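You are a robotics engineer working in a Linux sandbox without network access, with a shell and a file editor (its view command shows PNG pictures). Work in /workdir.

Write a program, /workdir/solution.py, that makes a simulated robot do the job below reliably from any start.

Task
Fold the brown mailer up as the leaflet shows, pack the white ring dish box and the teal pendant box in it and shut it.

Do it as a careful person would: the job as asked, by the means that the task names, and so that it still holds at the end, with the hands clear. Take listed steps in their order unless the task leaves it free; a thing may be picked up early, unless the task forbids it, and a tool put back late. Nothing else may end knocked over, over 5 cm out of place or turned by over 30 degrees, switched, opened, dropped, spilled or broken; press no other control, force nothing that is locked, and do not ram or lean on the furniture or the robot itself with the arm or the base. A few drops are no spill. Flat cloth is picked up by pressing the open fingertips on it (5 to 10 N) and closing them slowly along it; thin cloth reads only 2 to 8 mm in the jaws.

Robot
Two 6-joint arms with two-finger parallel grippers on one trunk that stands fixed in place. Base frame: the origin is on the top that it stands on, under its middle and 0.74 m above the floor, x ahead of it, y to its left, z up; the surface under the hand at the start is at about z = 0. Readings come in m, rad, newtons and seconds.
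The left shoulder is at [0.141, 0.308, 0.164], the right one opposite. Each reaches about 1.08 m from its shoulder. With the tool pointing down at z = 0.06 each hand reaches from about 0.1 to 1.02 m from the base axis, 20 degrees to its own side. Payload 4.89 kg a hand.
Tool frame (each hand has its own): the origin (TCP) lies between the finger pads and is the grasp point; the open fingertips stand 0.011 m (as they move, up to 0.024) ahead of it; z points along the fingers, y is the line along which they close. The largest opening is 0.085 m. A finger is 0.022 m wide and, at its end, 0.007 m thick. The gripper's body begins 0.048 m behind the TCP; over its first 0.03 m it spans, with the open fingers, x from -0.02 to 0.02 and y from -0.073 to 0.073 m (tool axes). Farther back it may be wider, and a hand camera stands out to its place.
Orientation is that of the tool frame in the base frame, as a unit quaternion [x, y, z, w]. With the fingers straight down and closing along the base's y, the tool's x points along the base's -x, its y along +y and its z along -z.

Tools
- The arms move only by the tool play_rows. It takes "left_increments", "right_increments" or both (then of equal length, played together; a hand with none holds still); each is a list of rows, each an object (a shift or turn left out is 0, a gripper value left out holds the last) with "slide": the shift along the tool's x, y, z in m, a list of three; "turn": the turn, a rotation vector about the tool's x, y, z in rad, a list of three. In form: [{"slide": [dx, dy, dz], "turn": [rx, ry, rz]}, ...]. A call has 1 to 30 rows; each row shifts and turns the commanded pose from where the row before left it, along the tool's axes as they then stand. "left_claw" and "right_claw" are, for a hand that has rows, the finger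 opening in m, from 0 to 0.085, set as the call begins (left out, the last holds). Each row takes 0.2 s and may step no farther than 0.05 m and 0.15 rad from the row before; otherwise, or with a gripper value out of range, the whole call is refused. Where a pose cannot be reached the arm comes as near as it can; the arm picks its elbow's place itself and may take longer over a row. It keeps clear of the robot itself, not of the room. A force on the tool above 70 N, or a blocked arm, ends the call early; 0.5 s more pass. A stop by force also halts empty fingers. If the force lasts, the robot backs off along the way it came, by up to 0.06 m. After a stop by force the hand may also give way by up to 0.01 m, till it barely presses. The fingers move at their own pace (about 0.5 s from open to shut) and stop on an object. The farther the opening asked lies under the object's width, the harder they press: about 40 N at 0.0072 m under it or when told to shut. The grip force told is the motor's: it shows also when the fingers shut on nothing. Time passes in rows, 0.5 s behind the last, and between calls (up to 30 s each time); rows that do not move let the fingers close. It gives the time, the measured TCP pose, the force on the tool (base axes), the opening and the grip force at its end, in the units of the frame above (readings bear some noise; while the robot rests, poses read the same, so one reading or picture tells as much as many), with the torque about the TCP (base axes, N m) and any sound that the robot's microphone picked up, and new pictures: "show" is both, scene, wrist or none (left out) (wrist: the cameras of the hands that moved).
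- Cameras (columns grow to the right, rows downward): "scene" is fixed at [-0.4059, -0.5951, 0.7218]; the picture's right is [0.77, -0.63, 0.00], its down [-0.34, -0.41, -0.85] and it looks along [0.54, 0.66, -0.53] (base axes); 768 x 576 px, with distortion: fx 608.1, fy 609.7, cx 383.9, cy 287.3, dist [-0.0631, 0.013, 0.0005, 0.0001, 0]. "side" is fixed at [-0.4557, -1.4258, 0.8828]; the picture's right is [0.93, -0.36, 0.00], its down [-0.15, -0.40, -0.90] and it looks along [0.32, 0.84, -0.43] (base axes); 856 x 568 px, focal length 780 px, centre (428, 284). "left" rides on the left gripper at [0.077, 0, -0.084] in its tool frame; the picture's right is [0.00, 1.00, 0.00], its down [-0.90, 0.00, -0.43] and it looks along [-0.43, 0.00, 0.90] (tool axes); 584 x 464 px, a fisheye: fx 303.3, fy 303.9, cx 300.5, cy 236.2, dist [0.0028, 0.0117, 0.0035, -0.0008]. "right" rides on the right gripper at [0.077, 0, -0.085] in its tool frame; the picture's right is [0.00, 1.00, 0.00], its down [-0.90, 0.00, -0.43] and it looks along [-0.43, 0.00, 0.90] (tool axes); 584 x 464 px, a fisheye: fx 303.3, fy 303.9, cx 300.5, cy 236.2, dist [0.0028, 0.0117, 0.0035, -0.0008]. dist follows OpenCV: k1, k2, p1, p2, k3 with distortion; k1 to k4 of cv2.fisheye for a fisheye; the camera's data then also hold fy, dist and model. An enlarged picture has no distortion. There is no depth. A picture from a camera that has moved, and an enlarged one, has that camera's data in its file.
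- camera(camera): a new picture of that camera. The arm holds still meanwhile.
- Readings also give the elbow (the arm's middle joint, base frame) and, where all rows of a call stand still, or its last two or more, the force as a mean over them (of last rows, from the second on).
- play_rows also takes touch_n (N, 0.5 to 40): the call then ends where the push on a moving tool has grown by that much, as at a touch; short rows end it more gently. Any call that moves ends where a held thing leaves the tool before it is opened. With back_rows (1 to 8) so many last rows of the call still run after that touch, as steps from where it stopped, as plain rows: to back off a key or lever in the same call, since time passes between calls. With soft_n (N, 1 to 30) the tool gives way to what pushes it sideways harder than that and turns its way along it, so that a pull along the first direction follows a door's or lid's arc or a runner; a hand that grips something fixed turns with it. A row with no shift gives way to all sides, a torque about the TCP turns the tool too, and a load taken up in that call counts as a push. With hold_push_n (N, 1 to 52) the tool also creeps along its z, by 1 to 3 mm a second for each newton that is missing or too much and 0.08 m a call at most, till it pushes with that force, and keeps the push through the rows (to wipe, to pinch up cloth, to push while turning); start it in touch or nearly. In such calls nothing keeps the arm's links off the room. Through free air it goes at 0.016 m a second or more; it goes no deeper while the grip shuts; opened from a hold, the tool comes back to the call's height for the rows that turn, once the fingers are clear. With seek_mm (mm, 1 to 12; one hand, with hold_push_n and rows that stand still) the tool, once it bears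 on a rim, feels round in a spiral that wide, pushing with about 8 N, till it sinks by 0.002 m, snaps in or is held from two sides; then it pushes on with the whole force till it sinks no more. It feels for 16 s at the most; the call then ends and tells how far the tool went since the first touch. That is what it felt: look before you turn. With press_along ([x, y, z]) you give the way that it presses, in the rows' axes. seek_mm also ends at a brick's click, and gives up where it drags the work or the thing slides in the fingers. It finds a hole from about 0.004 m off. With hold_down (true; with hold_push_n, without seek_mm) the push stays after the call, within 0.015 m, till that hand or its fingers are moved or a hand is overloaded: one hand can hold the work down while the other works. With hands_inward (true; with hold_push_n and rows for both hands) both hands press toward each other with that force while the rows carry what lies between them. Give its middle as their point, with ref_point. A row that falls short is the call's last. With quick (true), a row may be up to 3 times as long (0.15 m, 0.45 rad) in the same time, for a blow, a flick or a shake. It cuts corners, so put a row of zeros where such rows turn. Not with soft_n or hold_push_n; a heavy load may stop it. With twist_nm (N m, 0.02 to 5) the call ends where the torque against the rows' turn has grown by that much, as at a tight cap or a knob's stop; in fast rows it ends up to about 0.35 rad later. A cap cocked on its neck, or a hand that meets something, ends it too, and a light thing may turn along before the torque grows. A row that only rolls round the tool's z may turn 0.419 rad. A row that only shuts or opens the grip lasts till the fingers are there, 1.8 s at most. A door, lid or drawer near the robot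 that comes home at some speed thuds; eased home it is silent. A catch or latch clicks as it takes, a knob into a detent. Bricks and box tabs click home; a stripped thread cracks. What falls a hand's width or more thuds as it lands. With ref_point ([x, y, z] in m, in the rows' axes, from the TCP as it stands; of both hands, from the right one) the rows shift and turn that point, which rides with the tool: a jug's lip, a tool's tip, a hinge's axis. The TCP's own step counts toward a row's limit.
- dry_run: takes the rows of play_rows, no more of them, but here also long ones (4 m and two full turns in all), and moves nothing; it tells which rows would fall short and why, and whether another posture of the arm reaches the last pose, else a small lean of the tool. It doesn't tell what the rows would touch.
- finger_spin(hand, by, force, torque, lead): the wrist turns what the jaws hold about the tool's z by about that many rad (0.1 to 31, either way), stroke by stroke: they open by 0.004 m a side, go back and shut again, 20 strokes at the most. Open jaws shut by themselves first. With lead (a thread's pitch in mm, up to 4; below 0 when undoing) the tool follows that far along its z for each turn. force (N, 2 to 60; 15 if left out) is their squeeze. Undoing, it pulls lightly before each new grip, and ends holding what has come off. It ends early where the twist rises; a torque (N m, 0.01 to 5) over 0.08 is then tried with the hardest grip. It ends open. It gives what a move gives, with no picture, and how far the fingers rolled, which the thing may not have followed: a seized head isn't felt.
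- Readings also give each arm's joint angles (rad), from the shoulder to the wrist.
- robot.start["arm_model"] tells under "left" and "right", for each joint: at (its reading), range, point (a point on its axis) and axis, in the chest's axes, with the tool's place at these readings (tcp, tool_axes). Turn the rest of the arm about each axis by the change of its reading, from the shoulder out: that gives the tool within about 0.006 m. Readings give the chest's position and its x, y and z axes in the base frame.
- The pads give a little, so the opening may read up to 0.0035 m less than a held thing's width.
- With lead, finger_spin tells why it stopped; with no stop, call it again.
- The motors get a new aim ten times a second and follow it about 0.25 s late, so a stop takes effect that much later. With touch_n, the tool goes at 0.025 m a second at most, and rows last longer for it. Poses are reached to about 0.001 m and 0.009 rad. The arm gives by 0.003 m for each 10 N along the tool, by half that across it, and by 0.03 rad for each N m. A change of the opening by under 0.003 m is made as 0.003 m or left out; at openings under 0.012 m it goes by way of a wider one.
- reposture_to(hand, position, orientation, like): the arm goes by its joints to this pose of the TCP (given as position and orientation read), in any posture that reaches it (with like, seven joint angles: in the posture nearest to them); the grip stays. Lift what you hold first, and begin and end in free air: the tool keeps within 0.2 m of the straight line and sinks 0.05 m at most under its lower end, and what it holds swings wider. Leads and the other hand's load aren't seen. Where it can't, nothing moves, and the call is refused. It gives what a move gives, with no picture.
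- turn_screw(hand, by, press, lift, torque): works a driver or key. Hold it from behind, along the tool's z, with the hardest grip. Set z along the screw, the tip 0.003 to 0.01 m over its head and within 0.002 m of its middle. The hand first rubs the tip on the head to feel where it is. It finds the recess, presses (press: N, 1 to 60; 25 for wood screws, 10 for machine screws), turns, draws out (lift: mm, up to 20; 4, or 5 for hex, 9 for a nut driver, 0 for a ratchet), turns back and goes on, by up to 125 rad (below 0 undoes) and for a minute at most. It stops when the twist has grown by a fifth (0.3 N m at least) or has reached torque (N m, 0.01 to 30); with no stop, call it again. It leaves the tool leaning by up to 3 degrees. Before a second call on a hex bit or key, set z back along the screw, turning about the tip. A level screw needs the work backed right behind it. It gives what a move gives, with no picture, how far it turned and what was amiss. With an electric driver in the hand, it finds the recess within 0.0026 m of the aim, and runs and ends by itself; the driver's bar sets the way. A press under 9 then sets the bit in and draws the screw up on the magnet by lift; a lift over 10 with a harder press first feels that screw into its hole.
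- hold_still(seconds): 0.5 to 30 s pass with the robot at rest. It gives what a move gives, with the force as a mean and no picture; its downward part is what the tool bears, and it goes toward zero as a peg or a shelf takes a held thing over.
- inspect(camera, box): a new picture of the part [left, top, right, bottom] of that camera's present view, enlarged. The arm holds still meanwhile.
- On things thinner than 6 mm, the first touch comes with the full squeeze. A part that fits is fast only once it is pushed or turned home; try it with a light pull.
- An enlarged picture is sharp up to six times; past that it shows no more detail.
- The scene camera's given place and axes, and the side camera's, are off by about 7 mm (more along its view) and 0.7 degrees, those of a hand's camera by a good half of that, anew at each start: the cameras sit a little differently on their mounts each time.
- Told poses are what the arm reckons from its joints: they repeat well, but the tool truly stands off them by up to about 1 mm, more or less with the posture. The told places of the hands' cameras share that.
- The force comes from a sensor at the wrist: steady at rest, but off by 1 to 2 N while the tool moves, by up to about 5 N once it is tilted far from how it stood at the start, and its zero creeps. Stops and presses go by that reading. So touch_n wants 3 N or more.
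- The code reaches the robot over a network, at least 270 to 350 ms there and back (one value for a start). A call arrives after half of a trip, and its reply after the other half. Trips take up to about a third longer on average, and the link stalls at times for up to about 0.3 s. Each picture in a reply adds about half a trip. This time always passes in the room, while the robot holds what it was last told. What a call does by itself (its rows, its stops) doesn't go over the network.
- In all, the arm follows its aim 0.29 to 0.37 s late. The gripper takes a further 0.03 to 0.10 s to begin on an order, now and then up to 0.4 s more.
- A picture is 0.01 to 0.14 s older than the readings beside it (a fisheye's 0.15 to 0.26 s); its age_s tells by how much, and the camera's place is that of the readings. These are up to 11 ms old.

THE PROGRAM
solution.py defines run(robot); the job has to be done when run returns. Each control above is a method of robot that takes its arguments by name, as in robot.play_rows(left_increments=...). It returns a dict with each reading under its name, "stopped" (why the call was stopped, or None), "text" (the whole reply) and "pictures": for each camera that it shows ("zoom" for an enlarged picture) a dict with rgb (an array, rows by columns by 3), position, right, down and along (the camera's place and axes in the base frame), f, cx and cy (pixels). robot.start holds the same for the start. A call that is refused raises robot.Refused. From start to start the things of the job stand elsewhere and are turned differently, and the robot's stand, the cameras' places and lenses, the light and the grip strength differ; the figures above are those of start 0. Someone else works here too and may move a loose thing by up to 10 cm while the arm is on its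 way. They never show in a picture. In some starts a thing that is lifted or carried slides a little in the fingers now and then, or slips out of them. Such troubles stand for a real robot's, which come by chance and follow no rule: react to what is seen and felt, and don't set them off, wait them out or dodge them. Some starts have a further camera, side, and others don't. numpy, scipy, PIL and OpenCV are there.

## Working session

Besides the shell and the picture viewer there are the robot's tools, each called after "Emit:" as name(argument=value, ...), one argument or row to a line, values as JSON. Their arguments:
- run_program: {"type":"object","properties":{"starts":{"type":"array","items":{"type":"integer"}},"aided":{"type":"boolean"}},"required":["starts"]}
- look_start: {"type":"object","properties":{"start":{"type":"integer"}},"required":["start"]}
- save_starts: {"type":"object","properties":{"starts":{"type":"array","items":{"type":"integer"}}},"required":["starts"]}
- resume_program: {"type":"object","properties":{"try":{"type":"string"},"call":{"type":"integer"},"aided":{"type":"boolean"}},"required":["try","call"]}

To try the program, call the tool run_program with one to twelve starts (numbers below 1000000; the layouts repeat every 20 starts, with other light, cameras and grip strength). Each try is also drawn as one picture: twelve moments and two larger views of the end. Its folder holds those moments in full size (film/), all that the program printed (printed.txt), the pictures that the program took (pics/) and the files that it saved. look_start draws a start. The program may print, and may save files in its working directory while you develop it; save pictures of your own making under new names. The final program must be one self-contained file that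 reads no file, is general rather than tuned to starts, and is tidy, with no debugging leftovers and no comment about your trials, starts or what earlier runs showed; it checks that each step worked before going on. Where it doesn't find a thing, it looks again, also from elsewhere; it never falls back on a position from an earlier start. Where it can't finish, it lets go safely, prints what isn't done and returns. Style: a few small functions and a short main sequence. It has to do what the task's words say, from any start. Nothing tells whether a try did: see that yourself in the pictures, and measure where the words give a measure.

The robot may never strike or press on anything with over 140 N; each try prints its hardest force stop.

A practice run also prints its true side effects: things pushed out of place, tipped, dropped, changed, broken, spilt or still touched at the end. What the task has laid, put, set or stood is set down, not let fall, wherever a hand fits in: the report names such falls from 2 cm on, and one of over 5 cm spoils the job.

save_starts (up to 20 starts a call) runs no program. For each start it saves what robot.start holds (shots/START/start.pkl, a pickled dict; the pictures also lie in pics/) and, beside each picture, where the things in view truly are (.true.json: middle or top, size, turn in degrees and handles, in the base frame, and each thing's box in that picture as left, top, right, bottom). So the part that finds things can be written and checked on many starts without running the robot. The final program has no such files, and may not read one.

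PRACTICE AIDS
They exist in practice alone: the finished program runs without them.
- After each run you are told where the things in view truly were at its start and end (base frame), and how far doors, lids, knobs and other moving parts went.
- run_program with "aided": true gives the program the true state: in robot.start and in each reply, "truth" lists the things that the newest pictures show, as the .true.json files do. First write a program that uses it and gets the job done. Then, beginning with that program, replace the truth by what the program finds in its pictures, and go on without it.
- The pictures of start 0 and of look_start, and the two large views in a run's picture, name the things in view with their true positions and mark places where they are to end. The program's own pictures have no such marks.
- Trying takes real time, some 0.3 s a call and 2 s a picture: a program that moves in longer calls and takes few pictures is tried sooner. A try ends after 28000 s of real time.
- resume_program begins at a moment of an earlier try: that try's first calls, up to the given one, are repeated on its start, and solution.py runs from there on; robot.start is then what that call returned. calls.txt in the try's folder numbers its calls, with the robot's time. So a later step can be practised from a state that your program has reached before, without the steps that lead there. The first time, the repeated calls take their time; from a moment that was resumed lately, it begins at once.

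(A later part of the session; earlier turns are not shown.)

View /workdir/tmp/scene1.png

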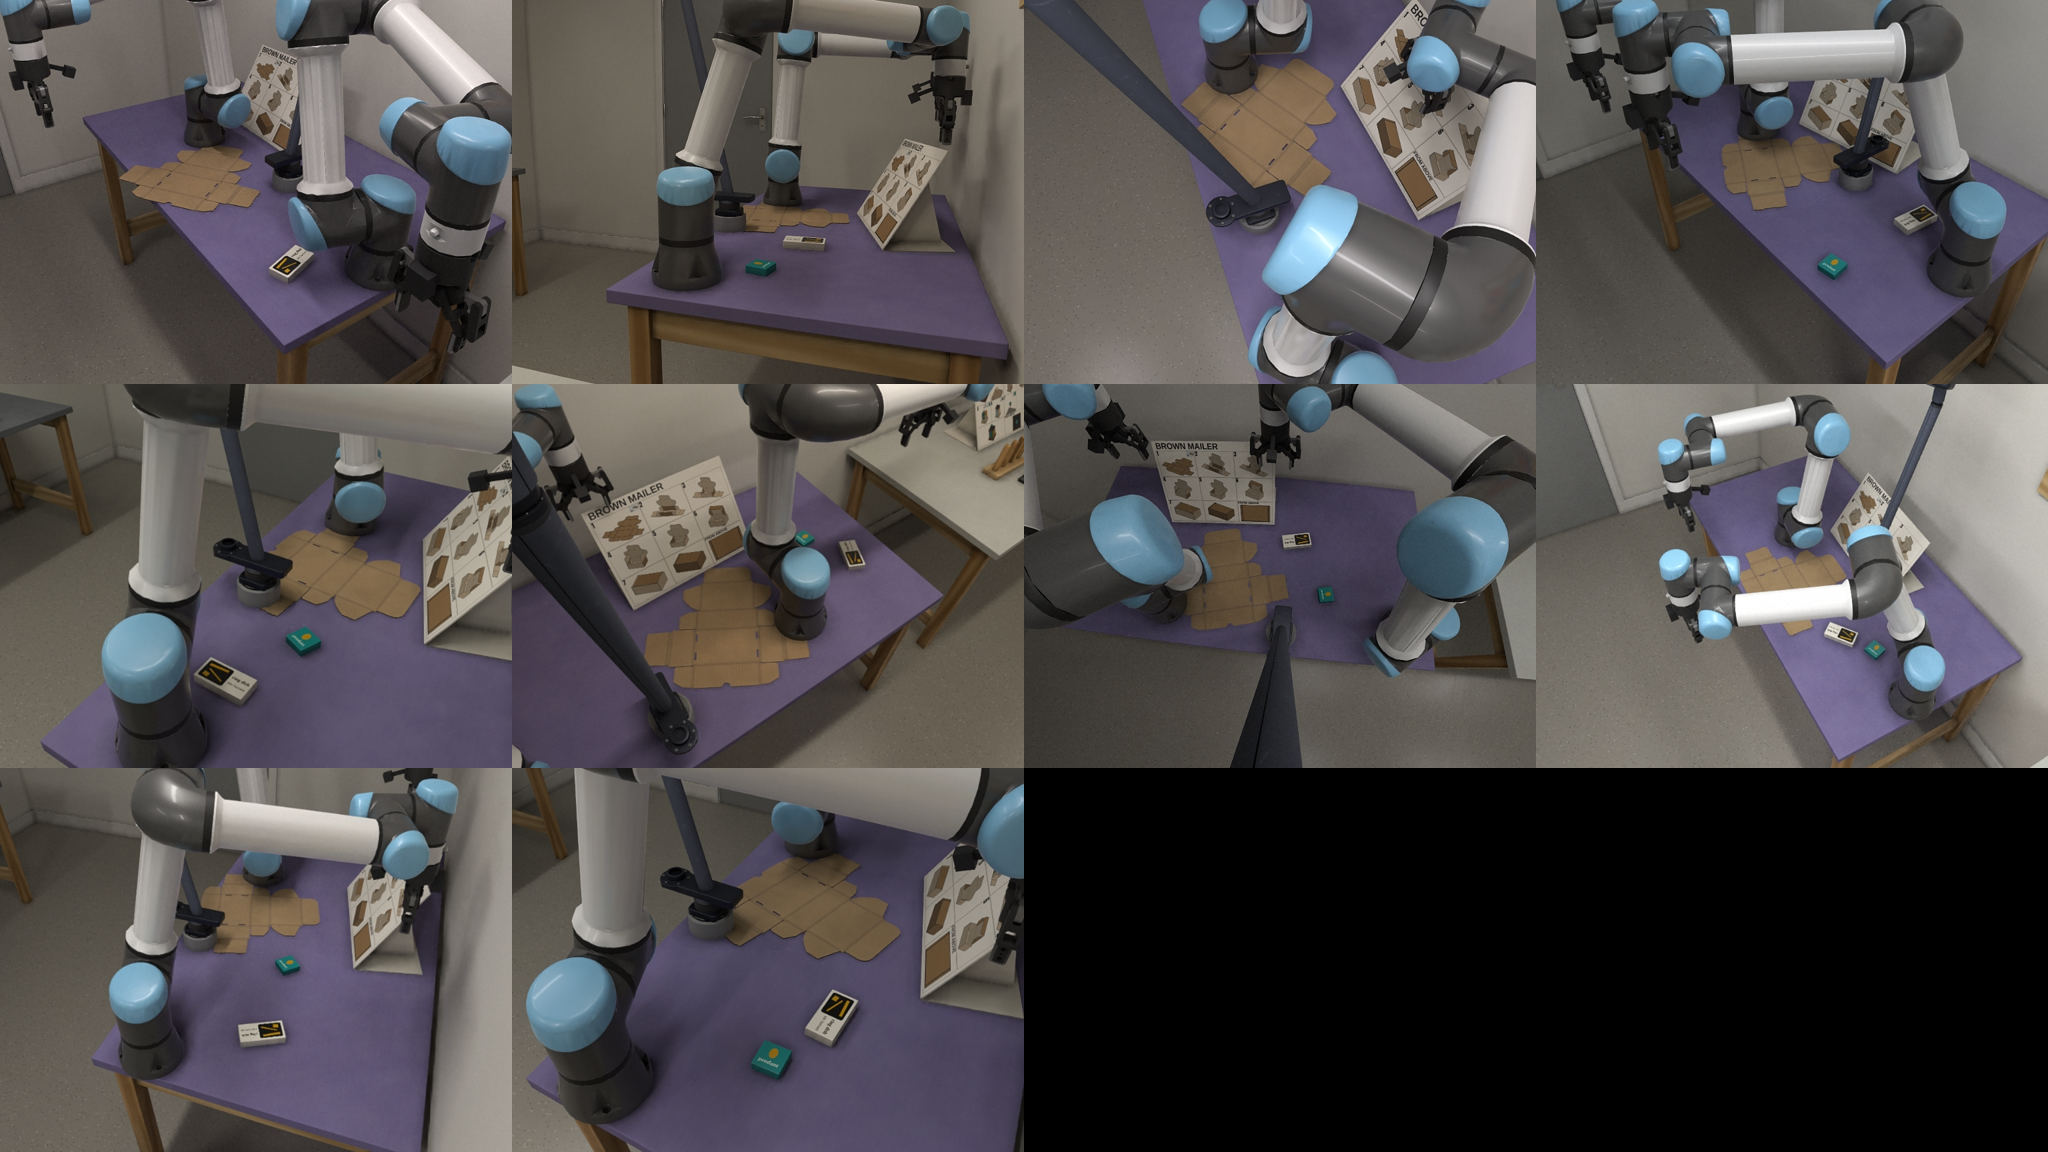

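```bash
cd /workdir; python3 -c "
import json,glob,pickle
for i in range(20):
    seen={}
    for f in glob.glob(f'shots/{i}/pics/*.true.json'):
        for t in json.load(open(f))['things']:
            seen[t['name']]=t
    d=pickle.load(open(f'shots/{i}/start.pkl','rb'))
    print(i,list(d['pictures']),d['left_position'],d['right_position'],d['arm_model']['left']['point'][0],d['arm_model']['right']['point'][0], d['chest position'], d['pictures']['scene']['position'])
    for n,t in sorted(seen.items()):
        print('    ',{k:v for k,v in t.items() if k not in('box','tilt','foot_top_z')})
"
```

```text
0 ['scene', 'right', 'left', 'side'] [0.5121, 0.5802, 0.2527] [0.4747, 0.0105, 0.3166] [0.06, 0.42, 0.0] [0.06, -0.42, 0.0] [0.0001, 0.0, 0.164] [-0.4059 -0.5951  0.7218]
     {'name': 'brown mailer', 'centre': [0.001, 0.211, 0.002], 'size': [0.176, 0.105, 0.003], 'yaw': -82.0}
     {'name': 'brown mailer inside', 'top': [0.005, 0.211, 0.003], 'size': [0.132, 0.078], 'yaw': -82.0}
     {'name': 'brown mailer right lid wing', 'centre': [0.179, 0.135, 0.002], 'handles': [[0.192, 0.114, 0.002]], 'moves': 'turns', 'axis': [-0.99, -0.14, 0.0], 'pivot': [0.174, 0.157, 0.002], 'now': 0.0, 'shut_open': [90.0, 0.0]}
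     {'name': 'mailer leaflet', 'centre': [0.381, 0.18, 0.133], 'size': [0.42, 0.193, 0.265], 'yaw': -90.0}
     {'name': 'teal pendant box', 'centre': [0.301, -0.309, 0.009], 'size': [0.052, 0.052, 0.018], 'yaw': -127.0}
     {'name': 'white ring dish box', 'centre': [0.228, -0.122, 0.01], 'size': [0.108, 0.054, 0.02], 'yaw': 6.0}
1 ['scene', 'right', 'left', 'side'] [0.4923, 0.4263, 0.3313] [0.5517, -0.0996, 0.3392] [0.06, 0.42, 0.0] [0.06, -0.42, 0.0] [0.0001, 0.0001, 0.1641] [-0.3539 -0.3544  0.7767]
     {'name': 'brown mailer', 'centre': [0.107, 0.17, 0.002], 'size': [0.176, 0.105, 0.003], 'yaw': -126.0}
     {'name': 'brown mailer inside', 'top': [0.111, 0.168, 0.003], 'size': [0.132, 0.078], 'yaw': -126.0}
     {'name': 'brown mailer left inner wall', 'centre': [0.218, 0.322, 0.002], 'handles': [[0.231, 0.34, 0.002]], 'moves': 'turns', 'axis': [0.81, -0.59, 0.0], 'pivot': [0.2, 0.297, 0.002], 'now': 0.0, 'shut_open': [90.0, 0.0]}
     {'name': 'brown mailer tuck flap', 'centre': [0.304, 0.027, 0.002], 'handles': [[0.32, 0.015, 0.002]], 'moves': 'turns', 'axis': [-0.59, -0.81, 0.0], 'pivot': [0.282, 0.043, 0.002], 'now': -0.0, 'shut_open': [90.0, 0.0]}
     {'name': 'mailer leaflet', 'centre': [0.462, 0.022, 0.133], 'size': [0.42, 0.193, 0.265], 'yaw': -95.0}
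     {'name': 'teal pendant box', 'centre': [0.042, -0.185, 0.009], 'size': [0.052, 0.052, 0.018], 'yaw': 106.0}
     {'name': 'white ring dish box', 'centre': [0.221, -0.137, 0.01], 'size': [0.108, 0.054, 0.02], 'yaw': -73.0}
2 ['scene', 'right', 'left', 'side'] [0.4921, 0.2687, 0.257] [0.5436, -0.1373, 0.3141] [0.06, 0.42, 0.0] [0.06, -0.42, 0.0] [-0.0001, 0.0001, 0.164] [ 0.2901 -0.7611  0.6821]
     {'name': 'brown mailer', 'centre': [0.085, 0.219, 0.002], 'size': [0.176, 0.105, 0.003], 'yaw': -72.0}
     {'name': 'brown mailer back wall', 'centre': [0.165, 0.244, 0.002], 'moves': 'turns', 'axis': [0.3, -0.95, 0.0], 'pivot': [0.135, 0.235, 0.002], 'now': -0.0, 'shut_open': [90.0, 0.0]}
     {'name': 'brown mailer inside', 'top': [0.089, 0.22, 0.003], 'size': [0.132, 0.078], 'yaw': -72.0}
     {'name': 'brown mailer left back ear', 'centre': [0.131, 0.347, 0.002], 'handles': [[0.122, 0.362, 0.002]], 'moves': 'turns', 'axis': [0.95, 0.3, 0.0], 'pivot': [0.14, 0.326, 0.002], 'now': 0.0, 'shut_open': [90.0, 0.0]}
     {'name': 'brown mailer left lid wing', 'centre': [0.213, 0.364, 0.002], 'handles': [[0.216, 0.389, 0.002]], 'moves': 'turns', 'axis': [0.95, 0.3, 0.0], 'pivot': [0.218, 0.342, 0.002], 'now': 0.0, 'shut_open': [90.0, 0.0]}
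     {'name': 'brown mailer lid', 'centre': [0.243, 0.269, 0.002], 'moves': 'turns', 'axis': [0.3, -0.95, 0.0], 'pivot': [0.194, 0.254, 0.002], 'now': -0.0, 'shut_open': [90.0, 0.0]}
     {'name': 'brown mailer right back ear', 'centre': [0.196, 0.141, 0.002], 'handles': [[0.198, 0.123, 0.002]], 'moves': 'turns', 'axis': [-0.95, -0.3, 0.0], 'pivot': [0.191, 0.164, 0.002], 'now': 0.0, 'shut_open': [90.0, 0.0]}
     {'name': 'brown mailer right lid wing', 'centre': [0.273, 0.174, 0.002], 'handles': [[0.29, 0.156, 0.002]], 'moves': 'turns', 'axis': [-0.95, -0.3, 0.0], 'pivot': [0.265, 0.195, 0.002], 'now': 0.0, 'shut_open': [90.0, 0.0]}
     {'name': 'brown mailer tuck flap', 'centre': [0.317, 0.293, 0.002], 'handles': [[0.336, 0.299, 0.002]], 'moves': 'turns', 'axis': [0.3, -0.95, 0.0], 'pivot': [0.291, 0.285, 0.002], 'now': -0.0, 'shut_open': [90.0, 0.0]}
     {'name': 'mailer leaflet', 'centre': [0.499, 0.065, 0.133], 'size': [0.42, 0.193, 0.265], 'yaw': -82.0}
     {'name': 'teal pendant box', 'centre': [0.137, -0.196, 0.009], 'size': [0.052, 0.052, 0.018], 'yaw': 88.0}
     {'name': 'white ring dish box', 'centre': [0.385, -0.321, 0.01], 'size': [0.108, 0.054, 0.02], 'yaw': 115.0}
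3 ['scene', 'right', 'left', 'side'] [0.4055, 0.4756, 0.2934] [0.3873, 0.0228, 0.3227] [0.06, 0.42, 0.0] [0.06, -0.42, 0.0] [-0.0, 0.0, 0.1641] [-0.4914 -0.4427  0.6521]
     {'name': 'brown mailer', 'centre': [0.115, 0.229, 0.002], 'size': [0.176, 0.105, 0.003], 'yaw': -62.0}
     {'name': 'brown mailer back wall', 'centre': [0.189, 0.268, 0.002], 'moves': 'turns', 'axis': [0.47, -0.88, 0.0], 'pivot': [0.161, 0.253, 0.002], 'now': -0.0, 'shut_open': [90.0, 0.0]}
     {'name': 'brown mailer inside', 'top': [0.119, 0.23, 0.003], 'size': [0.132, 0.078], 'yaw': -62.0}
     {'name': 'brown mailer left back ear', 'centre': [0.136, 0.363, 0.002], 'handles': [[0.125, 0.376, 0.002]], 'moves': 'turns', 'axis': [0.88, 0.47, 0.0], 'pivot': [0.149, 0.343, 0.002], 'now': 0.0, 'shut_open': [90.0, 0.0]}
     {'name': 'brown mailer left lid wing', 'centre': [0.214, 0.395, 0.002], 'handles': [[0.212, 0.419, 0.002]], 'moves': 'turns', 'axis': [0.88, 0.47, 0.0], 'pivot': [0.223, 0.374, 0.002], 'now': 0.0, 'shut_open': [90.0, 0.0]}
     {'name': 'brown mailer lid', 'centre': [0.261, 0.307, 0.002], 'moves': 'turns', 'axis': [0.47, -0.88, 0.0], 'pivot': [0.216, 0.283, 0.002], 'now': -0.0, 'shut_open': [90.0, 0.0]}
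     {'name': 'brown mailer right back ear', 'centre': [0.239, 0.172, 0.002], 'handles': [[0.243, 0.155, 0.002]], 'moves': 'turns', 'axis': [-0.88, -0.47, 0.0], 'pivot': [0.23, 0.194, 0.002], 'now': 0.0, 'shut_open': [90.0, 0.0]}
     {'name': 'brown mailer right front ear', 'centre': [0.094, 0.095, 0.002], 'handles': [[0.106, 0.081, 0.002]], 'moves': 'turns', 'axis': [-0.88, -0.47, 0.0], 'pivot': [0.081, 0.114, 0.002], 'now': -0.0, 'shut_open': [90.0, 0.0]}
     {'name': 'brown mailer right inner wall', 'centre': [0.204, 0.063, 0.002], 'handles': [[0.215, 0.043, 0.002]], 'moves': 'turns', 'axis': [-0.88, -0.47, 0.0], 'pivot': [0.19, 0.09, 0.002], 'now': 0.0, 'shut_open': [90.0, 0.0]}
     {'name': 'brown mailer right lid wing', 'centre': [0.308, 0.219, 0.002], 'handles': [[0.328, 0.204, 0.002]], 'moves': 'turns', 'axis': [-0.88, -0.47, 0.0], 'pivot': [0.296, 0.238, 0.002], 'now': 0.0, 'shut_open': [90.0, 0.0]}
     {'name': 'brown mailer right outer wall', 'centre': [0.172, 0.123, 0.002], 'moves': 'turns', 'axis': [-0.88, -0.47, 0.0], 'pivot': [0.157, 0.151, 0.002], 'now': -0.0, 'shut_open': [90.0, 0.0]}
     {'name': 'brown mailer right wall top', 'centre': [0.188, 0.093, 0.002], 'moves': 'turns', 'axis': [-0.88, -0.47, 0.0], 'pivot': [0.186, 0.096, 0.002], 'now': 0.0, 'shut_open': [90.0, 0.0]}
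     {'name': 'brown mailer tuck flap', 'centre': [0.33, 0.344, 0.002], 'handles': [[0.347, 0.353, 0.002]], 'moves': 'turns', 'axis': [0.47, -0.88, 0.0], 'pivot': [0.305, 0.331, 0.002], 'now': -0.0, 'shut_open': [90.0, 0.0]}
     {'name': 'mailer leaflet', 'centre': [0.495, 0.316, 0.133], 'size': [0.42, 0.193, 0.265], 'yaw': -93.0}
     {'name': 'teal pendant box', 'centre': [0.358, -0.012, 0.009], 'size': [0.052, 0.052, 0.018], 'yaw': -120.0}
     {'name': 'white ring dish box', 'centre': [0.032, -0.194, 0.01], 'size': [0.108, 0.054, 0.02], 'yaw': 59.0}
4 ['scene', 'right', 'left', 'side'] [0.4759, 0.6122, 0.2991] [0.473, 0.045, 0.2645] [0.06, 0.42, 0.0] [0.06, -0.42, 0.0] [0.0001, -0.0, 0.1641] [-0.0422 -0.192   1.1268]
     {'name': 'brown mailer', 'centre': [0.044, 0.194, 0.002], 'size': [0.176, 0.105, 0.003], 'yaw': -98.0}
     {'name': 'brown mailer inside', 'top': [0.048, 0.194, 0.003], 'size': [0.132, 0.078], 'yaw': -98.0}
     {'name': 'brown mailer left lid wing', 'centre': [0.221, 0.271, 0.002], 'handles': [[0.234, 0.291, 0.002]], 'moves': 'turns', 'axis': [0.99, -0.13, 0.0], 'pivot': [0.216, 0.248, 0.002], 'now': 0.0, 'shut_open': [90.0, 0.0]}
     {'name': 'brown mailer lid', 'centre': [0.208, 0.172, 0.002], 'moves': 'turns', 'axis': [-0.13, -0.99, 0.0], 'pivot': [0.157, 0.179, 0.002], 'now': -0.0, 'shut_open': [90.0, 0.0]}
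     {'name': 'brown mailer right back ear', 'centre': [0.11, 0.076, 0.002], 'handles': [[0.104, 0.059, 0.002]], 'moves': 'turns', 'axis': [-0.99, 0.13, 0.0], 'pivot': [0.116, 0.099, 0.002], 'now': 0.0, 'shut_open': [90.0, 0.0]}
     {'name': 'brown mailer right lid wing', 'centre': [0.194, 0.073, 0.002], 'handles': [[0.201, 0.05, 0.002]], 'moves': 'turns', 'axis': [-0.99, 0.13, 0.0], 'pivot': [0.196, 0.096, 0.002], 'now': 0.0, 'shut_open': [90.0, 0.0]}
     {'name': 'brown mailer tuck flap', 'centre': [0.285, 0.161, 0.002], 'handles': [[0.304, 0.159, 0.002]], 'moves': 'turns', 'axis': [-0.13, -0.99, 0.0], 'pivot': [0.258, 0.165, 0.002], 'now': -0.0, 'shut_open': [90.0, 0.0]}
     {'name': 'mailer leaflet', 'centre': [0.467, 0.12, 0.133], 'size': [0.42, 0.193, 0.265], 'yaw': -79.0}
     {'name': 'teal pendant box', 'centre': [0.152, -0.259, 0.009], 'size': [0.052, 0.052, 0.018], 'yaw': 124.0}
     {'name': 'white ring dish box', 'centre': [0.184, -0.086, 0.01], 'size': [0.108, 0.054, 0.02], 'yaw': -138.0}
5 ['scene', 'right', 'left', 'side'] [0.5481, 0.3055, 0.3245] [0.5559, -0.0783, 0.3159] [0.06, 0.42, 0.0] [0.06, -0.42, 0.0] [-0.0001, 0.0001, 0.164] [ 0.3902 -0.705   0.6143]
     {'name': 'brown mailer', 'centre': [0.113, 0.191, 0.002], 'size': [0.176, 0.105, 0.003], 'yaw': -111.0}
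     {'name': 'brown mailer inside', 'top': [0.117, 0.19, 0.003], 'size': [0.132, 0.078], 'yaw': -111.0}
     {'name': 'brown mailer left lid wing', 'centre': [0.304, 0.225, 0.002], 'handles': [[0.321, 0.242, 0.002]], 'moves': 'turns', 'axis': [0.93, -0.36, 0.0], 'pivot': [0.294, 0.205, 0.002], 'now': 0.0, 'shut_open': [90.0, 0.0]}
     {'name': 'brown mailer tuck flap', 'centre': [0.341, 0.104, 0.002], 'handles': [[0.359, 0.097, 0.002]], 'moves': 'turns', 'axis': [-0.36, -0.93, 0.0], 'pivot': [0.315, 0.114, 0.002], 'now': -0.0, 'shut_open': [90.0, 0.0]}
     {'name': 'mailer leaflet', 'centre': [0.508, 0.22, 0.133], 'size': [0.42, 0.193, 0.265], 'yaw': -99.0}
     {'name': 'teal pendant box', 'centre': [0.179, -0.281, 0.009], 'size': [0.052, 0.052, 0.018], 'yaw': -60.0}
     {'name': 'white ring dish box', 'centre': [0.218, -0.168, 0.01], 'size': [0.108, 0.054, 0.02], 'yaw': -153.0}
6 ['scene', 'right', 'left', 'side'] [0.5554, 0.5633, 0.2485] [0.5605, -0.0102, 0.2432] [0.06, 0.42, 0.0] [0.06, -0.42, 0.0] [-0.0001, 0.0001, 0.1638] [-0.3024 -0.4624  0.7249]
     {'name': 'brown mailer', 'centre': [0.042, 0.173, 0.002], 'size': [0.176, 0.105, 0.003], 'yaw': -101.0}
     {'name': 'brown mailer inside', 'top': [0.046, 0.173, 0.003], 'size': [0.132, 0.078], 'yaw': -101.0}
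     {'name': 'brown mailer tuck flap', 'centre': [0.281, 0.125, 0.002], 'handles': [[0.3, 0.122, 0.002]], 'moves': 'turns', 'axis': [-0.2, -0.98, 0.0], 'pivot': [0.254, 0.131, 0.002], 'now': -0.0, 'shut_open': [90.0, 0.0]}
     {'name': 'mailer leaflet', 'centre': [0.484, 0.227, 0.133], 'size': [0.42, 0.193, 0.265], 'yaw': -96.0}
     {'name': 'teal pendant box', 'centre': [0.064, -0.136, 0.009], 'size': [0.052, 0.052, 0.018], 'yaw': 58.0}
     {'name': 'white ring dish box', 'centre': [0.327, -0.124, 0.01], 'size': [0.108, 0.054, 0.02], 'yaw': 128.0}
7 ['scene', 'right', 'left', 'side'] [0.5402, 0.1519, 0.2918] [0.4956, -0.2629, 0.3313] [0.06, 0.42, 0.0] [0.06, -0.42, 0.0] [-0.0, -0.0, 0.164] [0.4445 0.412  0.9064]
     {'name': 'brown mailer', 'centre': [0.147, -0.157, 0.002], 'size': [0.176, 0.105, 0.003], 'yaw': 90.0}
     {'name': 'brown mailer front wall', 'centre': [0.23, -0.157, 0.002], 'moves': 'turns', 'axis': [0.0, -1.0, 0.0], 'pivot': [0.199, -0.157, 0.002], 'now': -0.0, 'shut_open': [90.0, 0.0]}
     {'name': 'brown mailer inside', 'top': [0.143, -0.157, 0.003], 'size': [0.132, 0.078], 'yaw': 90.0}
     {'name': 'brown mailer left front ear', 'centre': [0.228, -0.265, 0.002], 'handles': [[0.224, -0.282, 0.002]], 'moves': 'turns', 'axis': [-1.0, 0.0, 0.0], 'pivot': [0.231, -0.242, 0.002], 'now': -0.0, 'shut_open': [90.0, 0.0]}
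     {'name': 'teal pendant box', 'centre': [0.217, 0.274, 0.009], 'size': [0.052, 0.052, 0.018], 'yaw': 43.0}
     {'name': 'white ring dish box', 'centre': [0.065, 0.104, 0.012], 'size': [0.108, 0.054, 0.02], 'yaw': -21.0}
8 ['scene', 'right', 'left', 'side'] [0.54, 0.1511, 0.3407] [0.5302, -0.4694, 0.3265] [0.06, 0.42, 0.0] [0.06, -0.42, 0.0] [-0.0001, 0.0001, 0.164] [0.4435 0.933  1.4149]
     {'name': 'brown mailer', 'centre': [0.242, -0.167, 0.002], 'size': [0.176, 0.105, 0.003], 'yaw': 91.0}
     {'name': 'brown mailer inside', 'top': [0.238, -0.167, 0.003], 'size': [0.132, 0.078], 'yaw': 91.0}
     {'name': 'brown mailer left front ear', 'centre': [0.325, -0.274, 0.002], 'handles': [[0.321, -0.292, 0.002]], 'moves': 'turns', 'axis': [-1.0, -0.01, 0.0], 'pivot': [0.327, -0.251, 0.002], 'now': -0.0, 'shut_open': [90.0, 0.0]}
     {'name': 'brown mailer left inner wall', 'centre': [0.244, -0.354, 0.002], 'handles': [[0.244, -0.377, 0.002]], 'moves': 'turns', 'axis': [-1.0, -0.01, 0.0], 'pivot': [0.243, -0.324, 0.002], 'now': 0.0, 'shut_open': [90.0, 0.0]}
     {'name': 'teal pendant box', 'centre': [0.237, 0.143, 0.009], 'size': [0.052, 0.052, 0.018], 'yaw': -63.0}
     {'name': 'white ring dish box', 'centre': [0.1, 0.116, 0.01], 'size': [0.108, 0.054, 0.02], 'yaw': 164.0}
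9 ['scene', 'right', 'left', 'side'] [0.4885, 0.3777, 0.3015] [0.546, -0.1313, 0.2845] [0.06, 0.42, 0.0] [0.06, -0.42, 0.0] [-0.0001, 0.0001, 0.1639] [ 0.2448 -0.6733  0.6342]
     {'name': 'brown mailer', 'centre': [0.072, 0.168, 0.002], 'size': [0.176, 0.105, 0.003], 'yaw': -104.0}
     {'name': 'brown mailer inside', 'top': [0.076, 0.167, 0.003], 'size': [0.132, 0.078], 'yaw': -104.0}
     {'name': 'brown mailer left back ear', 'centre': [0.178, 0.252, 0.002], 'handles': [[0.179, 0.27, 0.002]], 'moves': 'turns', 'axis': [0.97, -0.25, 0.0], 'pivot': [0.174, 0.23, 0.002], 'now': 0.0, 'shut_open': [90.0, 0.0]}
     {'name': 'brown mailer left lid wing', 'centre': [0.257, 0.224, 0.002], 'handles': [[0.272, 0.243, 0.002]], 'moves': 'turns', 'axis': [0.97, -0.25, 0.0], 'pivot': [0.25, 0.202, 0.002], 'now': 0.0, 'shut_open': [90.0, 0.0]}
     {'name': 'brown mailer tuck flap', 'centre': [0.308, 0.108, 0.002], 'handles': [[0.327, 0.103, 0.002]], 'moves': 'turns', 'axis': [-0.25, -0.97, 0.0], 'pivot': [0.281, 0.115, 0.002], 'now': -0.0, 'shut_open': [90.0, 0.0]}
     {'name': 'mailer leaflet', 'centre': [0.53, 0.244, 0.133], 'size': [0.42, 0.193, 0.265], 'yaw': -82.0}
     {'name': 'teal pendant box', 'centre': [0.201, -0.141, 0.009], 'size': [0.052, 0.052, 0.018], 'yaw': -114.0}
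     {'name': 'white ring dish box', 'centre': [0.44, -0.16, 0.01], 'size': [0.108, 0.054, 0.02], 'yaw': 83.0}
10 ['scene', 'right', 'left', 'side'] [0.3004, 0.7167, 0.2323] [0.5959, -0.2288, 0.2845] [0.06, 0.42, 0.0] [0.06, -0.42, 0.0] [-0.0, -0.0001, 0.1643] [0.7611 0.9746 0.7419]
< truncated lines 96-108 >
...e': [0.496, 0.142, 0.133], 'size': [0.42, 0.193, 0.265], 'yaw': -75.0}
     {'name': 'teal pendant box', 'centre': [0.198, -0.328, 0.009], 'size': [0.052, 0.052, 0.018], 'yaw': 79.0}
     {'name': 'white ring dish box', 'centre': [0.254, -0.11, 0.01], 'size': [0.108, 0.054, 0.02], 'yaw': -175.0}
12 ['scene', 'right', 'left', 'side'] [0.3046, 0.7773, 0.3077] [0.3821, 0.07, 0.2384] [0.06, 0.42, 0.0] [0.06, -0.42, 0.0] [0.0, 0.0001, 0.1639] [-0.057  -0.3184  1.0012]
     {'name': 'brown mailer', 'centre': [0.055, 0.204, 0.002], 'size': [0.176, 0.105, 0.003], 'yaw': -58.0}
     {'name': 'brown mailer back wall', 'centre': [0.126, 0.249, 0.002], 'moves': 'turns', 'axis': [0.53, -0.85, 0.0], 'pivot': [0.1, 0.232, 0.002], 'now': -0.0, 'shut_open': [90.0, 0.0]}
     {'name': 'brown mailer inside', 'top': [0.058, 0.206, 0.003], 'size': [0.132, 0.078], 'yaw': -58.0}
     {'name': 'brown mailer lid', 'centre': [0.195, 0.292, 0.002], 'moves': 'turns', 'axis': [0.53, -0.85, 0.0], 'pivot': [0.152, 0.265, 0.002], 'now': -0.0, 'shut_open': [90.0, 0.0]}
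     {'name': 'brown mailer right back ear', 'centre': [0.182, 0.156, 0.002], 'handles': [[0.188, 0.14, 0.002]], 'moves': 'turns', 'axis': [-0.85, -0.53, 0.0], 'pivot': [0.171, 0.177, 0.002], 'now': 0.0, 'shut_open': [90.0, 0.0]}
     {'name': 'brown mailer right front ear', 'centre': [0.043, 0.069, 0.002], 'handles': [[0.055, 0.056, 0.002]], 'moves': 'turns', 'axis': [-0.85, -0.53, 0.0], 'pivot': [0.029, 0.088, 0.002], 'now': -0.0, 'shut_open': [90.0, 0.0]}
     {'name': 'brown mailer right inner wall', 'centre': [0.155, 0.045, 0.002], 'handles': [[0.167, 0.026, 0.002]], 'moves': 'turns', 'axis': [-0.85, -0.53, 0.0], 'pivot': [0.138, 0.071, 0.002], 'now': 0.0, 'shut_open': [90.0, 0.0]}
     {'name': 'brown mailer right lid wing', 'centre': [0.248, 0.208, 0.002], 'handles': [[0.269, 0.194, 0.002]], 'moves': 'turns', 'axis': [-0.85, -0.53, 0.0], 'pivot': [0.235, 0.226, 0.002], 'now': 0.0, 'shut_open': [90.0, 0.0]}
     {'name': 'brown mailer right outer wall', 'centre': [0.118, 0.103, 0.002], 'moves': 'turns', 'axis': [-0.85, -0.53, 0.0], 'pivot': [0.102, 0.129, 0.002], 'now': -0.0, 'shut_open': [90.0, 0.0]}
     {'name': 'brown mailer right wall top', 'centre': [0.137, 0.074, 0.002], 'moves': 'turns', 'axis': [-0.85, -0.53, 0.0], 'pivot': [0.135, 0.077, 0.002], 'now': 0.0, 'shut_open': [90.0, 0.0]}
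     {'name': 'brown mailer tuck flap', 'centre': [0.262, 0.334, 0.002], 'handles': [[0.278, 0.344, 0.002]], 'moves': 'turns', 'axis': [0.53, -0.85, 0.0], 'pivot': [0.238, 0.319, 0.002], 'now': -0.0, 'shut_open': [90.0, 0.0]}
     {'name': 'mailer leaflet', 'centre': [0.441, 0.072, 0.133], 'size': [0.42, 0.193, 0.265], 'yaw': -86.0}
     {'name': 'teal pendant box', 'centre': [0.017, -0.192, 0.009], 'size': [0.052, 0.052, 0.018], 'yaw': -16.0}
     {'name': 'white ring dish box', 'centre': [0.253, -0.147, 0.01], 'size': [0.108, 0.054, 0.02], 'yaw': 117.0}
13 ['scene', 'right', 'left', 'side'] [0.5603, -0.0098, 0.3284] [0.553, -0.4321, 0.2693] [0.06, 0.42, 0.0] [0.06, -0.42, 0.0] [-0.0001, 0.0, 0.1641] [0.8455 0.787  0.8623]
     {'name': 'brown mailer', 'centre': [0.174, -0.248, 0.002], 'size': [0.176, 0.105, 0.003], 'yaw': 63.0}
     {'name': 'brown mailer front wall', 'centre': [0.248, -0.286, 0.002], 'moves': 'turns', 'axis': [-0.46, -0.89, 0.0], 'pivot': [0.221, -0.272, 0.002], 'now': 0.0, 'shut_open': [90.0, 0.0]}
     {'name': 'brown mailer inside', 'top': [0.171, -0.246, 0.003], 'size': [0.132, 0.078], 'yaw': 63.0}
     {'name': 'brown mailer left front ear', 'centre': [0.198, -0.381, 0.002], 'handles': [[0.187, -0.395, 0.002]], 'moves': 'turns', 'axis': [-0.89, 0.46, 0.0], 'pivot': [0.211, -0.362, 0.002], 'now': -0.0, 'shut_open': [90.0, 0.0]}
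     {'name': 'brown mailer right front ear', 'centre': [0.297, -0.189, 0.002], 'handles': [[0.301, -0.172, 0.002]], 'moves': 'turns', 'axis': [0.89, -0.46, 0.0], 'pivot': [0.288, -0.211, 0.002], 'now': -0.0, 'shut_open': [90.0, 0.0]}
     {'name': 'teal pendant box', 'centre': [0.287, 0.221, 0.009], 'size': [0.052, 0.052, 0.018], 'yaw': 100.0}
     {'name': 'white ring dish box', 'centre': [0.001, 0.235, 0.01], 'size': [0.108, 0.054, 0.02], 'yaw': -6.0}
14 ['scene', 'right', 'left', 'side'] [0.5136, 0.4727, 0.3313] [0.4745, -0.0164, 0.289] [0.06, 0.42, 0.0] [0.06, -0.42, 0.0] [-0.0001, -0.0, 0.1639] [ 0.4415 -0.737   0.6895]
     {'name': 'brown mailer', 'centre': [0.047, 0.175, 0.002], 'size': [0.176, 0.105, 0.003], 'yaw': -95.0}
     {'name': 'brown mailer inside', 'top': [0.051, 0.174, 0.003], 'size': [0.132, 0.078], 'yaw': -95.0}
     {'name': 'brown mailer lid', 'centre': [0.212, 0.16, 0.002], 'moves': 'turns', 'axis': [-0.09, -1.0, 0.0], 'pivot': [0.161, 0.165, 0.002], 'now': -0.0, 'shut_open': [90.0, 0.0]}
     {'name': 'brown mailer right lid wing', 'centre': [0.203, 0.061, 0.002], 'handles': [[0.211, 0.038, 0.002]], 'moves': 'turns', 'axis': [-1.0, 0.09, 0.0], 'pivot': [0.204, 0.083, 0.002], 'now': 0.0, 'shut_open': [90.0, 0.0]}
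     {'name': 'brown mailer tuck flap', 'centre': [0.29, 0.153, 0.002], 'handles': [[0.31, 0.151, 0.002]], 'moves': 'turns', 'axis': [-0.09, -1.0, 0.0], 'pivot': [0.263, 0.155, 0.002], 'now': -0.0, 'shut_open': [90.0, 0.0]}
     {'name': 'mailer leaflet', 'centre': [0.416, 0.256, 0.133], 'size': [0.42, 0.193, 0.265], 'yaw': -75.0}
     {'name': 'teal pendant box', 'centre': [0.161, -0.094, 0.009], 'size': [0.052, 0.052, 0.018], 'yaw': -26.0}
     {'name': 'white ring dish box', 'centre': [0.083, -0.263, 0.01], 'size': [0.108, 0.054, 0.02], 'yaw': -2.0}
15 ['scene', 'right', 'left', 'side'] [0.472, -0.0483, 0.2862] [0.207, -0.922, 0.3255] [0.06, 0.42, 0.0] [0.06, -0.42, 0.0] [0.0001, -0.0002, 0.1641] [-0.3484 -0.0381  0.8836]
     {'name': 'brown mailer', 'centre': [0.099, -0.203, 0.002], 'size': [0.176, 0.105, 0.003], 'yaw': -121.0}
     {'name': 'brown mailer inside', 'top': [0.102, -0.205, 0.003], 'size': [0.132, 0.078], 'yaw': -121.0}
     {'name': 'brown mailer left back ear', 'centre': [0.224, -0.152, 0.002], 'handles': [[0.23, -0.135, 0.002]], 'moves': 'turns', 'axis': [0.86, -0.51, 0.0], 'pivot': [0.214, -0.173, 0.002], 'now': 0.0, 'shut_open': [90.0, 0.0]}
     {'name': 'brown mailer left inner wall', 'centre': [0.194, -0.042, 0.002], 'handles': [[0.206, -0.022, 0.002]], 'moves': 'turns', 'axis': [0.86, -0.51, 0.0], 'pivot': [0.179, -0.068, 0.002], 'now': 0.0, 'shut_open': [90.0, 0.0]}
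     {'name': 'brown mailer left lid wing', 'centre': [0.292, -0.201, 0.002], 'handles': [[0.312, -0.187, 0.002]], 'moves': 'turns', 'axis': [0.86, -0.51, 0.0], 'pivot': [0.279, -0.22, 0.002], 'now': 0.0, 'shut_open': [90.0, 0.0]}
     {'name': 'brown mailer left outer wall', 'centre': [0.159, -0.1, 0.002], 'moves': 'turns', 'axis': [0.86, -0.51, 0.0], 'pivot': [0.144, -0.127, 0.002], 'now': -0.0, 'shut_open': [90.0, 0.0]}
     {'name': 'brown mailer left wall top', 'centre': [0.177, -0.071, 0.002], 'moves': 'turns', 'axis': [0.86, -0.51, 0.0], 'pivot': [0.175, -0.074, 0.002], 'now': 0.0, 'shut_open': [90.0, 0.0]}
     {'name': 'brown mailer lid', 'centre': [0.241, -0.287, 0.002], 'moves': 'turns', 'axis': [-0.51, -0.86, 0.0], 'pivot': [0.197, -0.261, 0.002], 'now': -0.0, 'shut_open': [90.0, 0.0]}
     {'name': 'brown mailer tuck flap', 'centre': [0.308, -0.327, 0.002], 'handles': [[0.325, -0.337, 0.002]], 'moves': 'turns', 'axis': [-0.51, -0.86, 0.0], 'pivot': [0.285, -0.313, 0.002], 'now': -0.0, 'shut_open': [90.0, 0.0]}
     {'name': 'mailer leaflet', 'centre': [0.454, -0.239, 0.133], 'size': [0.42, 0.193, 0.265], 'yaw': -86.0}
     {'name': 'teal pendant box', 'centre': [0.295, -0.612, 0.009], 'size': [0.052, 0.052, 0.018], 'yaw': -174.0}
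     {'name': 'white ring dish box', 'centre': [0.153, -0.697, 0.01], 'size': [0.108, 0.054, 0.02], 'yaw': -24.0}
16 ['scene', 'right', 'left', 'side'] [0.4188, 0.4934, 0.3238] [0.4694, 0.0695, 0.2807] [0.06, 0.42, 0.0] [0.06, -0.42, 0.0] [-0.0002, -0.0001, 0.1642] [-0.1015  0.0061  0.8305]
     {'name': 'brown mailer', 'centre': [0.116, 0.208, 0.002], 'size': [0.176, 0.105, 0.003], 'yaw': -75.0}
     {'name': 'brown mailer back wall', 'centre': [0.197, 0.229, 0.002], 'moves': 'turns', 'axis': [0.26, -0.97, 0.0], 'pivot': [0.167, 0.221, 0.002], 'now': -0.0, 'shut_open': [90.0, 0.0]}
     {'name': 'brown mailer inside', 'top': [0.12, 0.209, 0.003], 'size': [0.132, 0.078], 'yaw': -75.0}
     {'name': 'brown mailer left back ear', 'centre': [0.167, 0.333, 0.002], 'handles': [[0.159, 0.349, 0.002]], 'moves': 'turns', 'axis': [0.97, 0.26, 0.0], 'pivot': [0.176, 0.312, 0.002], 'now': 0.0, 'shut_open': [90.0, 0.0]}
     {'name': 'brown mailer left lid wing', 'centre': [0.25, 0.347, 0.002], 'handles': [[0.254, 0.371, 0.002]], 'moves': 'turns', 'axis': [0.97, 0.26, 0.0], 'pivot': [0.254, 0.325, 0.002], 'now': 0.0, 'shut_open': [90.0, 0.0]}
     {'name': 'brown mailer lid', 'centre': [0.276, 0.251, 0.002], 'moves': 'turns', 'axis': [0.26, -0.97, 0.0], 'pivot': [0.227, 0.237, 0.002], 'now': -0.0, 'shut_open': [90.0, 0.0]}
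     {'name': 'brown mailer right back ear', 'centre': [0.224, 0.125, 0.002], 'handles': [[0.225, 0.107, 0.002]], 'moves': 'turns', 'axis': [-0.97, -0.26, 0.0], 'pivot': [0.22, 0.148, 0.002], 'now': 0.0, 'shut_open': [90.0, 0.0]}
     {'name': 'brown mailer right inner wall', 'centre': [0.165, 0.026, 0.002], 'handles': [[0.171, 0.004, 0.002]], 'moves': 'turns', 'axis': [-0.97, -0.26, 0.0], 'pivot': [0.157, 0.056, 0.002], 'now': 0.0, 'shut_open': [90.0, 0.0]}
     {'name': 'brown mailer right lid wing', 'centre': [0.302, 0.155, 0.002], 'handles': [[0.318, 0.136, 0.002]], 'moves': 'turns', 'axis': [-0.97, -0.26, 0.0], 'pivot': [0.295, 0.176, 0.002], 'now': 0.0, 'shut_open': [90.0, 0.0]}
     {'name': 'brown mailer right outer wall', 'centre': [0.148, 0.092, 0.002], 'moves': 'turns', 'axis': [-0.97, -0.26, 0.0], 'pivot': [0.139, 0.122, 0.002], 'now': -0.0, 'shut_open': [90.0, 0.0]}
     {'name': 'brown mailer right wall top', 'centre': [0.157, 0.059, 0.002], 'moves': 'turns', 'axis': [-0.97, -0.26, 0.0], 'pivot': [0.156, 0.062, 0.002], 'now': 0.0, 'shut_open': [90.0, 0.0]}
     {'name': 'brown mailer tuck flap', 'centre': [0.352, 0.271, 0.002], 'handles': [[0.371, 0.276, 0.002]], 'moves': 'turns', 'axis': [0.26, -0.97, 0.0], 'pivot': [0.325, 0.264, 0.002], 'now': -0.0, 'shut_open': [90.0, 0.0]}
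     {'name': 'mailer leaflet', 'centre': [0.507, 0.288, 0.133], 'size': [0.42, 0.193, 0.265], 'yaw': -86.0}
     {'name': 'teal pendant box', 'centre': [0.153, -0.145, 0.009], 'size': [0.052, 0.052, 0.018], 'yaw': -168.0}
     {'name': 'white ring dish box', 'centre': [0.358, -0.023, 0.01], 'size': [0.108, 0.054, 0.02], 'yaw': 103.0}
17 ['scene', 'right', 'left', 'side'] [0.6168, 0.0298, 0.2823] [0.4939, -0.3483, 0.3343] [0.06, 0.42, 0.0] [0.06, -0.42, 0.0] [-0.0001, 0.0001, 0.1638] [0.7133 0.852  1.4307]
     {'name': 'brown mailer', 'centre': [0.243, -0.191, 0.002], 'size': [0.176, 0.105, 0.003], 'yaw': 87.0}
     {'name': 'brown mailer front wall', 'centre': [0.326, -0.195, 0.002], 'moves': 'turns', 'axis': [-0.04, -1.0, 0.0], 'pivot': [0.295, -0.193, 0.002], 'now': 0.0, 'shut_open': [90.0, 0.0]}
     {'name': 'brown mailer inside', 'top': [0.239, -0.191, 0.003], 'size': [0.132, 0.078], 'yaw': 87.0}
     {'name': 'brown mailer left front ear', 'centre': [0.32, -0.302, 0.002], 'handles': [[0.315, -0.32, 0.002]], 'moves': 'turns', 'axis': [-1.0, 0.04, 0.0], 'pivot': [0.323, -0.279, 0.002], 'now': -0.0, 'shut_open': [90.0, 0.0]}
     {'name': 'brown mailer left inner wall', 'centre': [0.234, -0.378, 0.002], 'handles': [[0.233, -0.401, 0.002]], 'moves': 'turns', 'axis': [-1.0, 0.04, 0.0], 'pivot': [0.236, -0.348, 0.002], 'now': 0.0, 'shut_open': [90.0, 0.0]}
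     {'name': 'brown mailer left outer wall', 'centre': [0.237, -0.31, 0.002], 'moves': 'turns', 'axis': [-1.0, 0.04, 0.0], 'pivot': [0.239, -0.279, 0.002], 'now': -0.0, 'shut_open': [90.0, 0.0]}
     {'name': 'brown mailer left wall top', 'centre': [0.236, -0.345, 0.002], 'moves': 'turns', 'axis': [-1.0, 0.04, 0.0], 'pivot': [0.236, -0.341, 0.002], 'now': 0.0, 'shut_open': [90.0, 0.0]}
     {'name': 'brown mailer right front ear', 'centre': [0.33, -0.087, 0.002], 'handles': [[0.327, -0.069, 0.002]], 'moves': 'turns', 'axis': [1.0, -0.04, 0.0], 'pivot': [0.331, -0.11, 0.002], 'now': -0.0, 'shut_open': [90.0, 0.0]}
     {'name': 'teal pendant box', 'centre': [0.067, 0.216, 0.009], 'size': [0.052, 0.052, 0.018], 'yaw': 106.0}
     {'name': 'white ring dish box', 'centre': [0.138, 0.108, 0.01], 'size': [0.108, 0.054, 0.02], 'yaw': -53.0}
18 ['scene', 'right', 'left', 'side'] [0.5141, 0.4124, 0.31] [0.5551, -0.0817, 0.28] [0.06, 0.42, 0.0] [0.06, -0.42, 0.0] [-0.0001, 0.0002, 0.164] [ 0.5141 -1.0099  0.9017]
     {'name': 'brown mailer', 'centre': [0.039, 0.185, 0.002], 'size': [0.176, 0.105, 0.003], 'yaw': -73.0}
     {'name': 'brown mailer inside', 'top': [0.043, 0.186, 0.003], 'size': [0.132, 0.078], 'yaw': -73.0}
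     {'name': 'brown mailer tuck flap', 'centre': [0.273, 0.256, 0.002], 'handles': [[0.291, 0.261, 0.002]], 'moves': 'turns', 'axis': [0.29, -0.96, 0.0], 'pivot': [0.246, 0.248, 0.002], 'now': -0.0, 'shut_open': [90.0, 0.0]}
     {'name': 'mailer leaflet', 'centre': [0.502, 0.249, 0.133], 'size': [0.42, 0.193, 0.265], 'yaw': -77.0}
     {'name': 'teal pendant box', 'centre': [0.277, -0.028, 0.009], 'size': [0.052, 0.052, 0.018], 'yaw': -46.0}
     {'name': 'white ring dish box', 'centre': [0.287, -0.287, 0.01], 'size': [0.108, 0.054, 0.02], 'yaw': -153.0}
19 ['scene', 'right', 'left', 'side'] [0.5739, 0.3747, 0.2736] [0.5545, -0.0877, 0.265] [0.06, 0.42, 0.0] [0.06, -0.42, 0.0] [-0.0, 0.0003, 0.164] [ 0.4974 -0.6707  0.7003]
     {'name': 'brown mailer', 'centre': [0.109, 0.189, 0.002], 'size': [0.176, 0.105, 0.003], 'yaw': -107.0}
     {'name': 'brown mailer inside', 'top': [0.113, 0.188, 0.003], 'size': [0.132, 0.078], 'yaw': -107.0}
     {'name': 'brown mailer left lid wing', 'centre': [0.296, 0.236, 0.002], 'handles': [[0.313, 0.255, 0.002]], 'moves': 'turns', 'axis': [0.96, -0.29, 0.0], 'pivot': [0.288, 0.215, 0.002], 'now': 0.0, 'shut_open': [90.0, 0.0]}
     {'name': 'brown mailer right lid wing', 'centre': [0.239, 0.046, 0.002], 'handles': [[0.242, 0.021, 0.002]], 'moves': 'turns', 'axis': [-0.96, 0.29, 0.0], 'pivot': [0.243, 0.068, 0.002], 'now': 0.0, 'shut_open': [90.0, 0.0]}
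     {'name': 'brown mailer tuck flap', 'centre': [0.342, 0.118, 0.002], 'handles': [[0.361, 0.113, 0.002]], 'moves': 'turns', 'axis': [-0.29, -0.96, 0.0], 'pivot': [0.316, 0.126, 0.002], 'now': -0.0, 'shut_open': [90.0, 0.0]}
     {'name': 'mailer leaflet', 'centre': [0.52, 0.223, 0.133], 'size': [0.42, 0.193, 0.265], 'yaw': -77.0}
     {'name': 'teal pendant box', 'centre': [0.284, -0.259, 0.009], 'size': [0.052, 0.052, 0.018], 'yaw': 1.0}
     {'name': 'white ring dish box', 'centre': [0.34, -0.127, 0.01], 'size': [0.108, 0.054, 0.02], 'yaw': -95.0}
```

```bash
cd /workdir; cat > solution.py <<'E'
def run(robot):
    print([m for m in dir(robot)])
    r=robot.inspect(camera="scene", box=[180,75,390,220])
    print(r["text"])
    print({k:(v if k!='rgb' else v.shape) for k,v in r["pictures"]["zoom"].items()})
    for y0 in (85,145):
        for x0 in (190,280):
            robot.inspect(camera="scene", box=[x0,y0,x0+100,y0+75])
    robot.inspect(camera="scene", box=[200,205,420,380])
E
```

```text
(no output)
```

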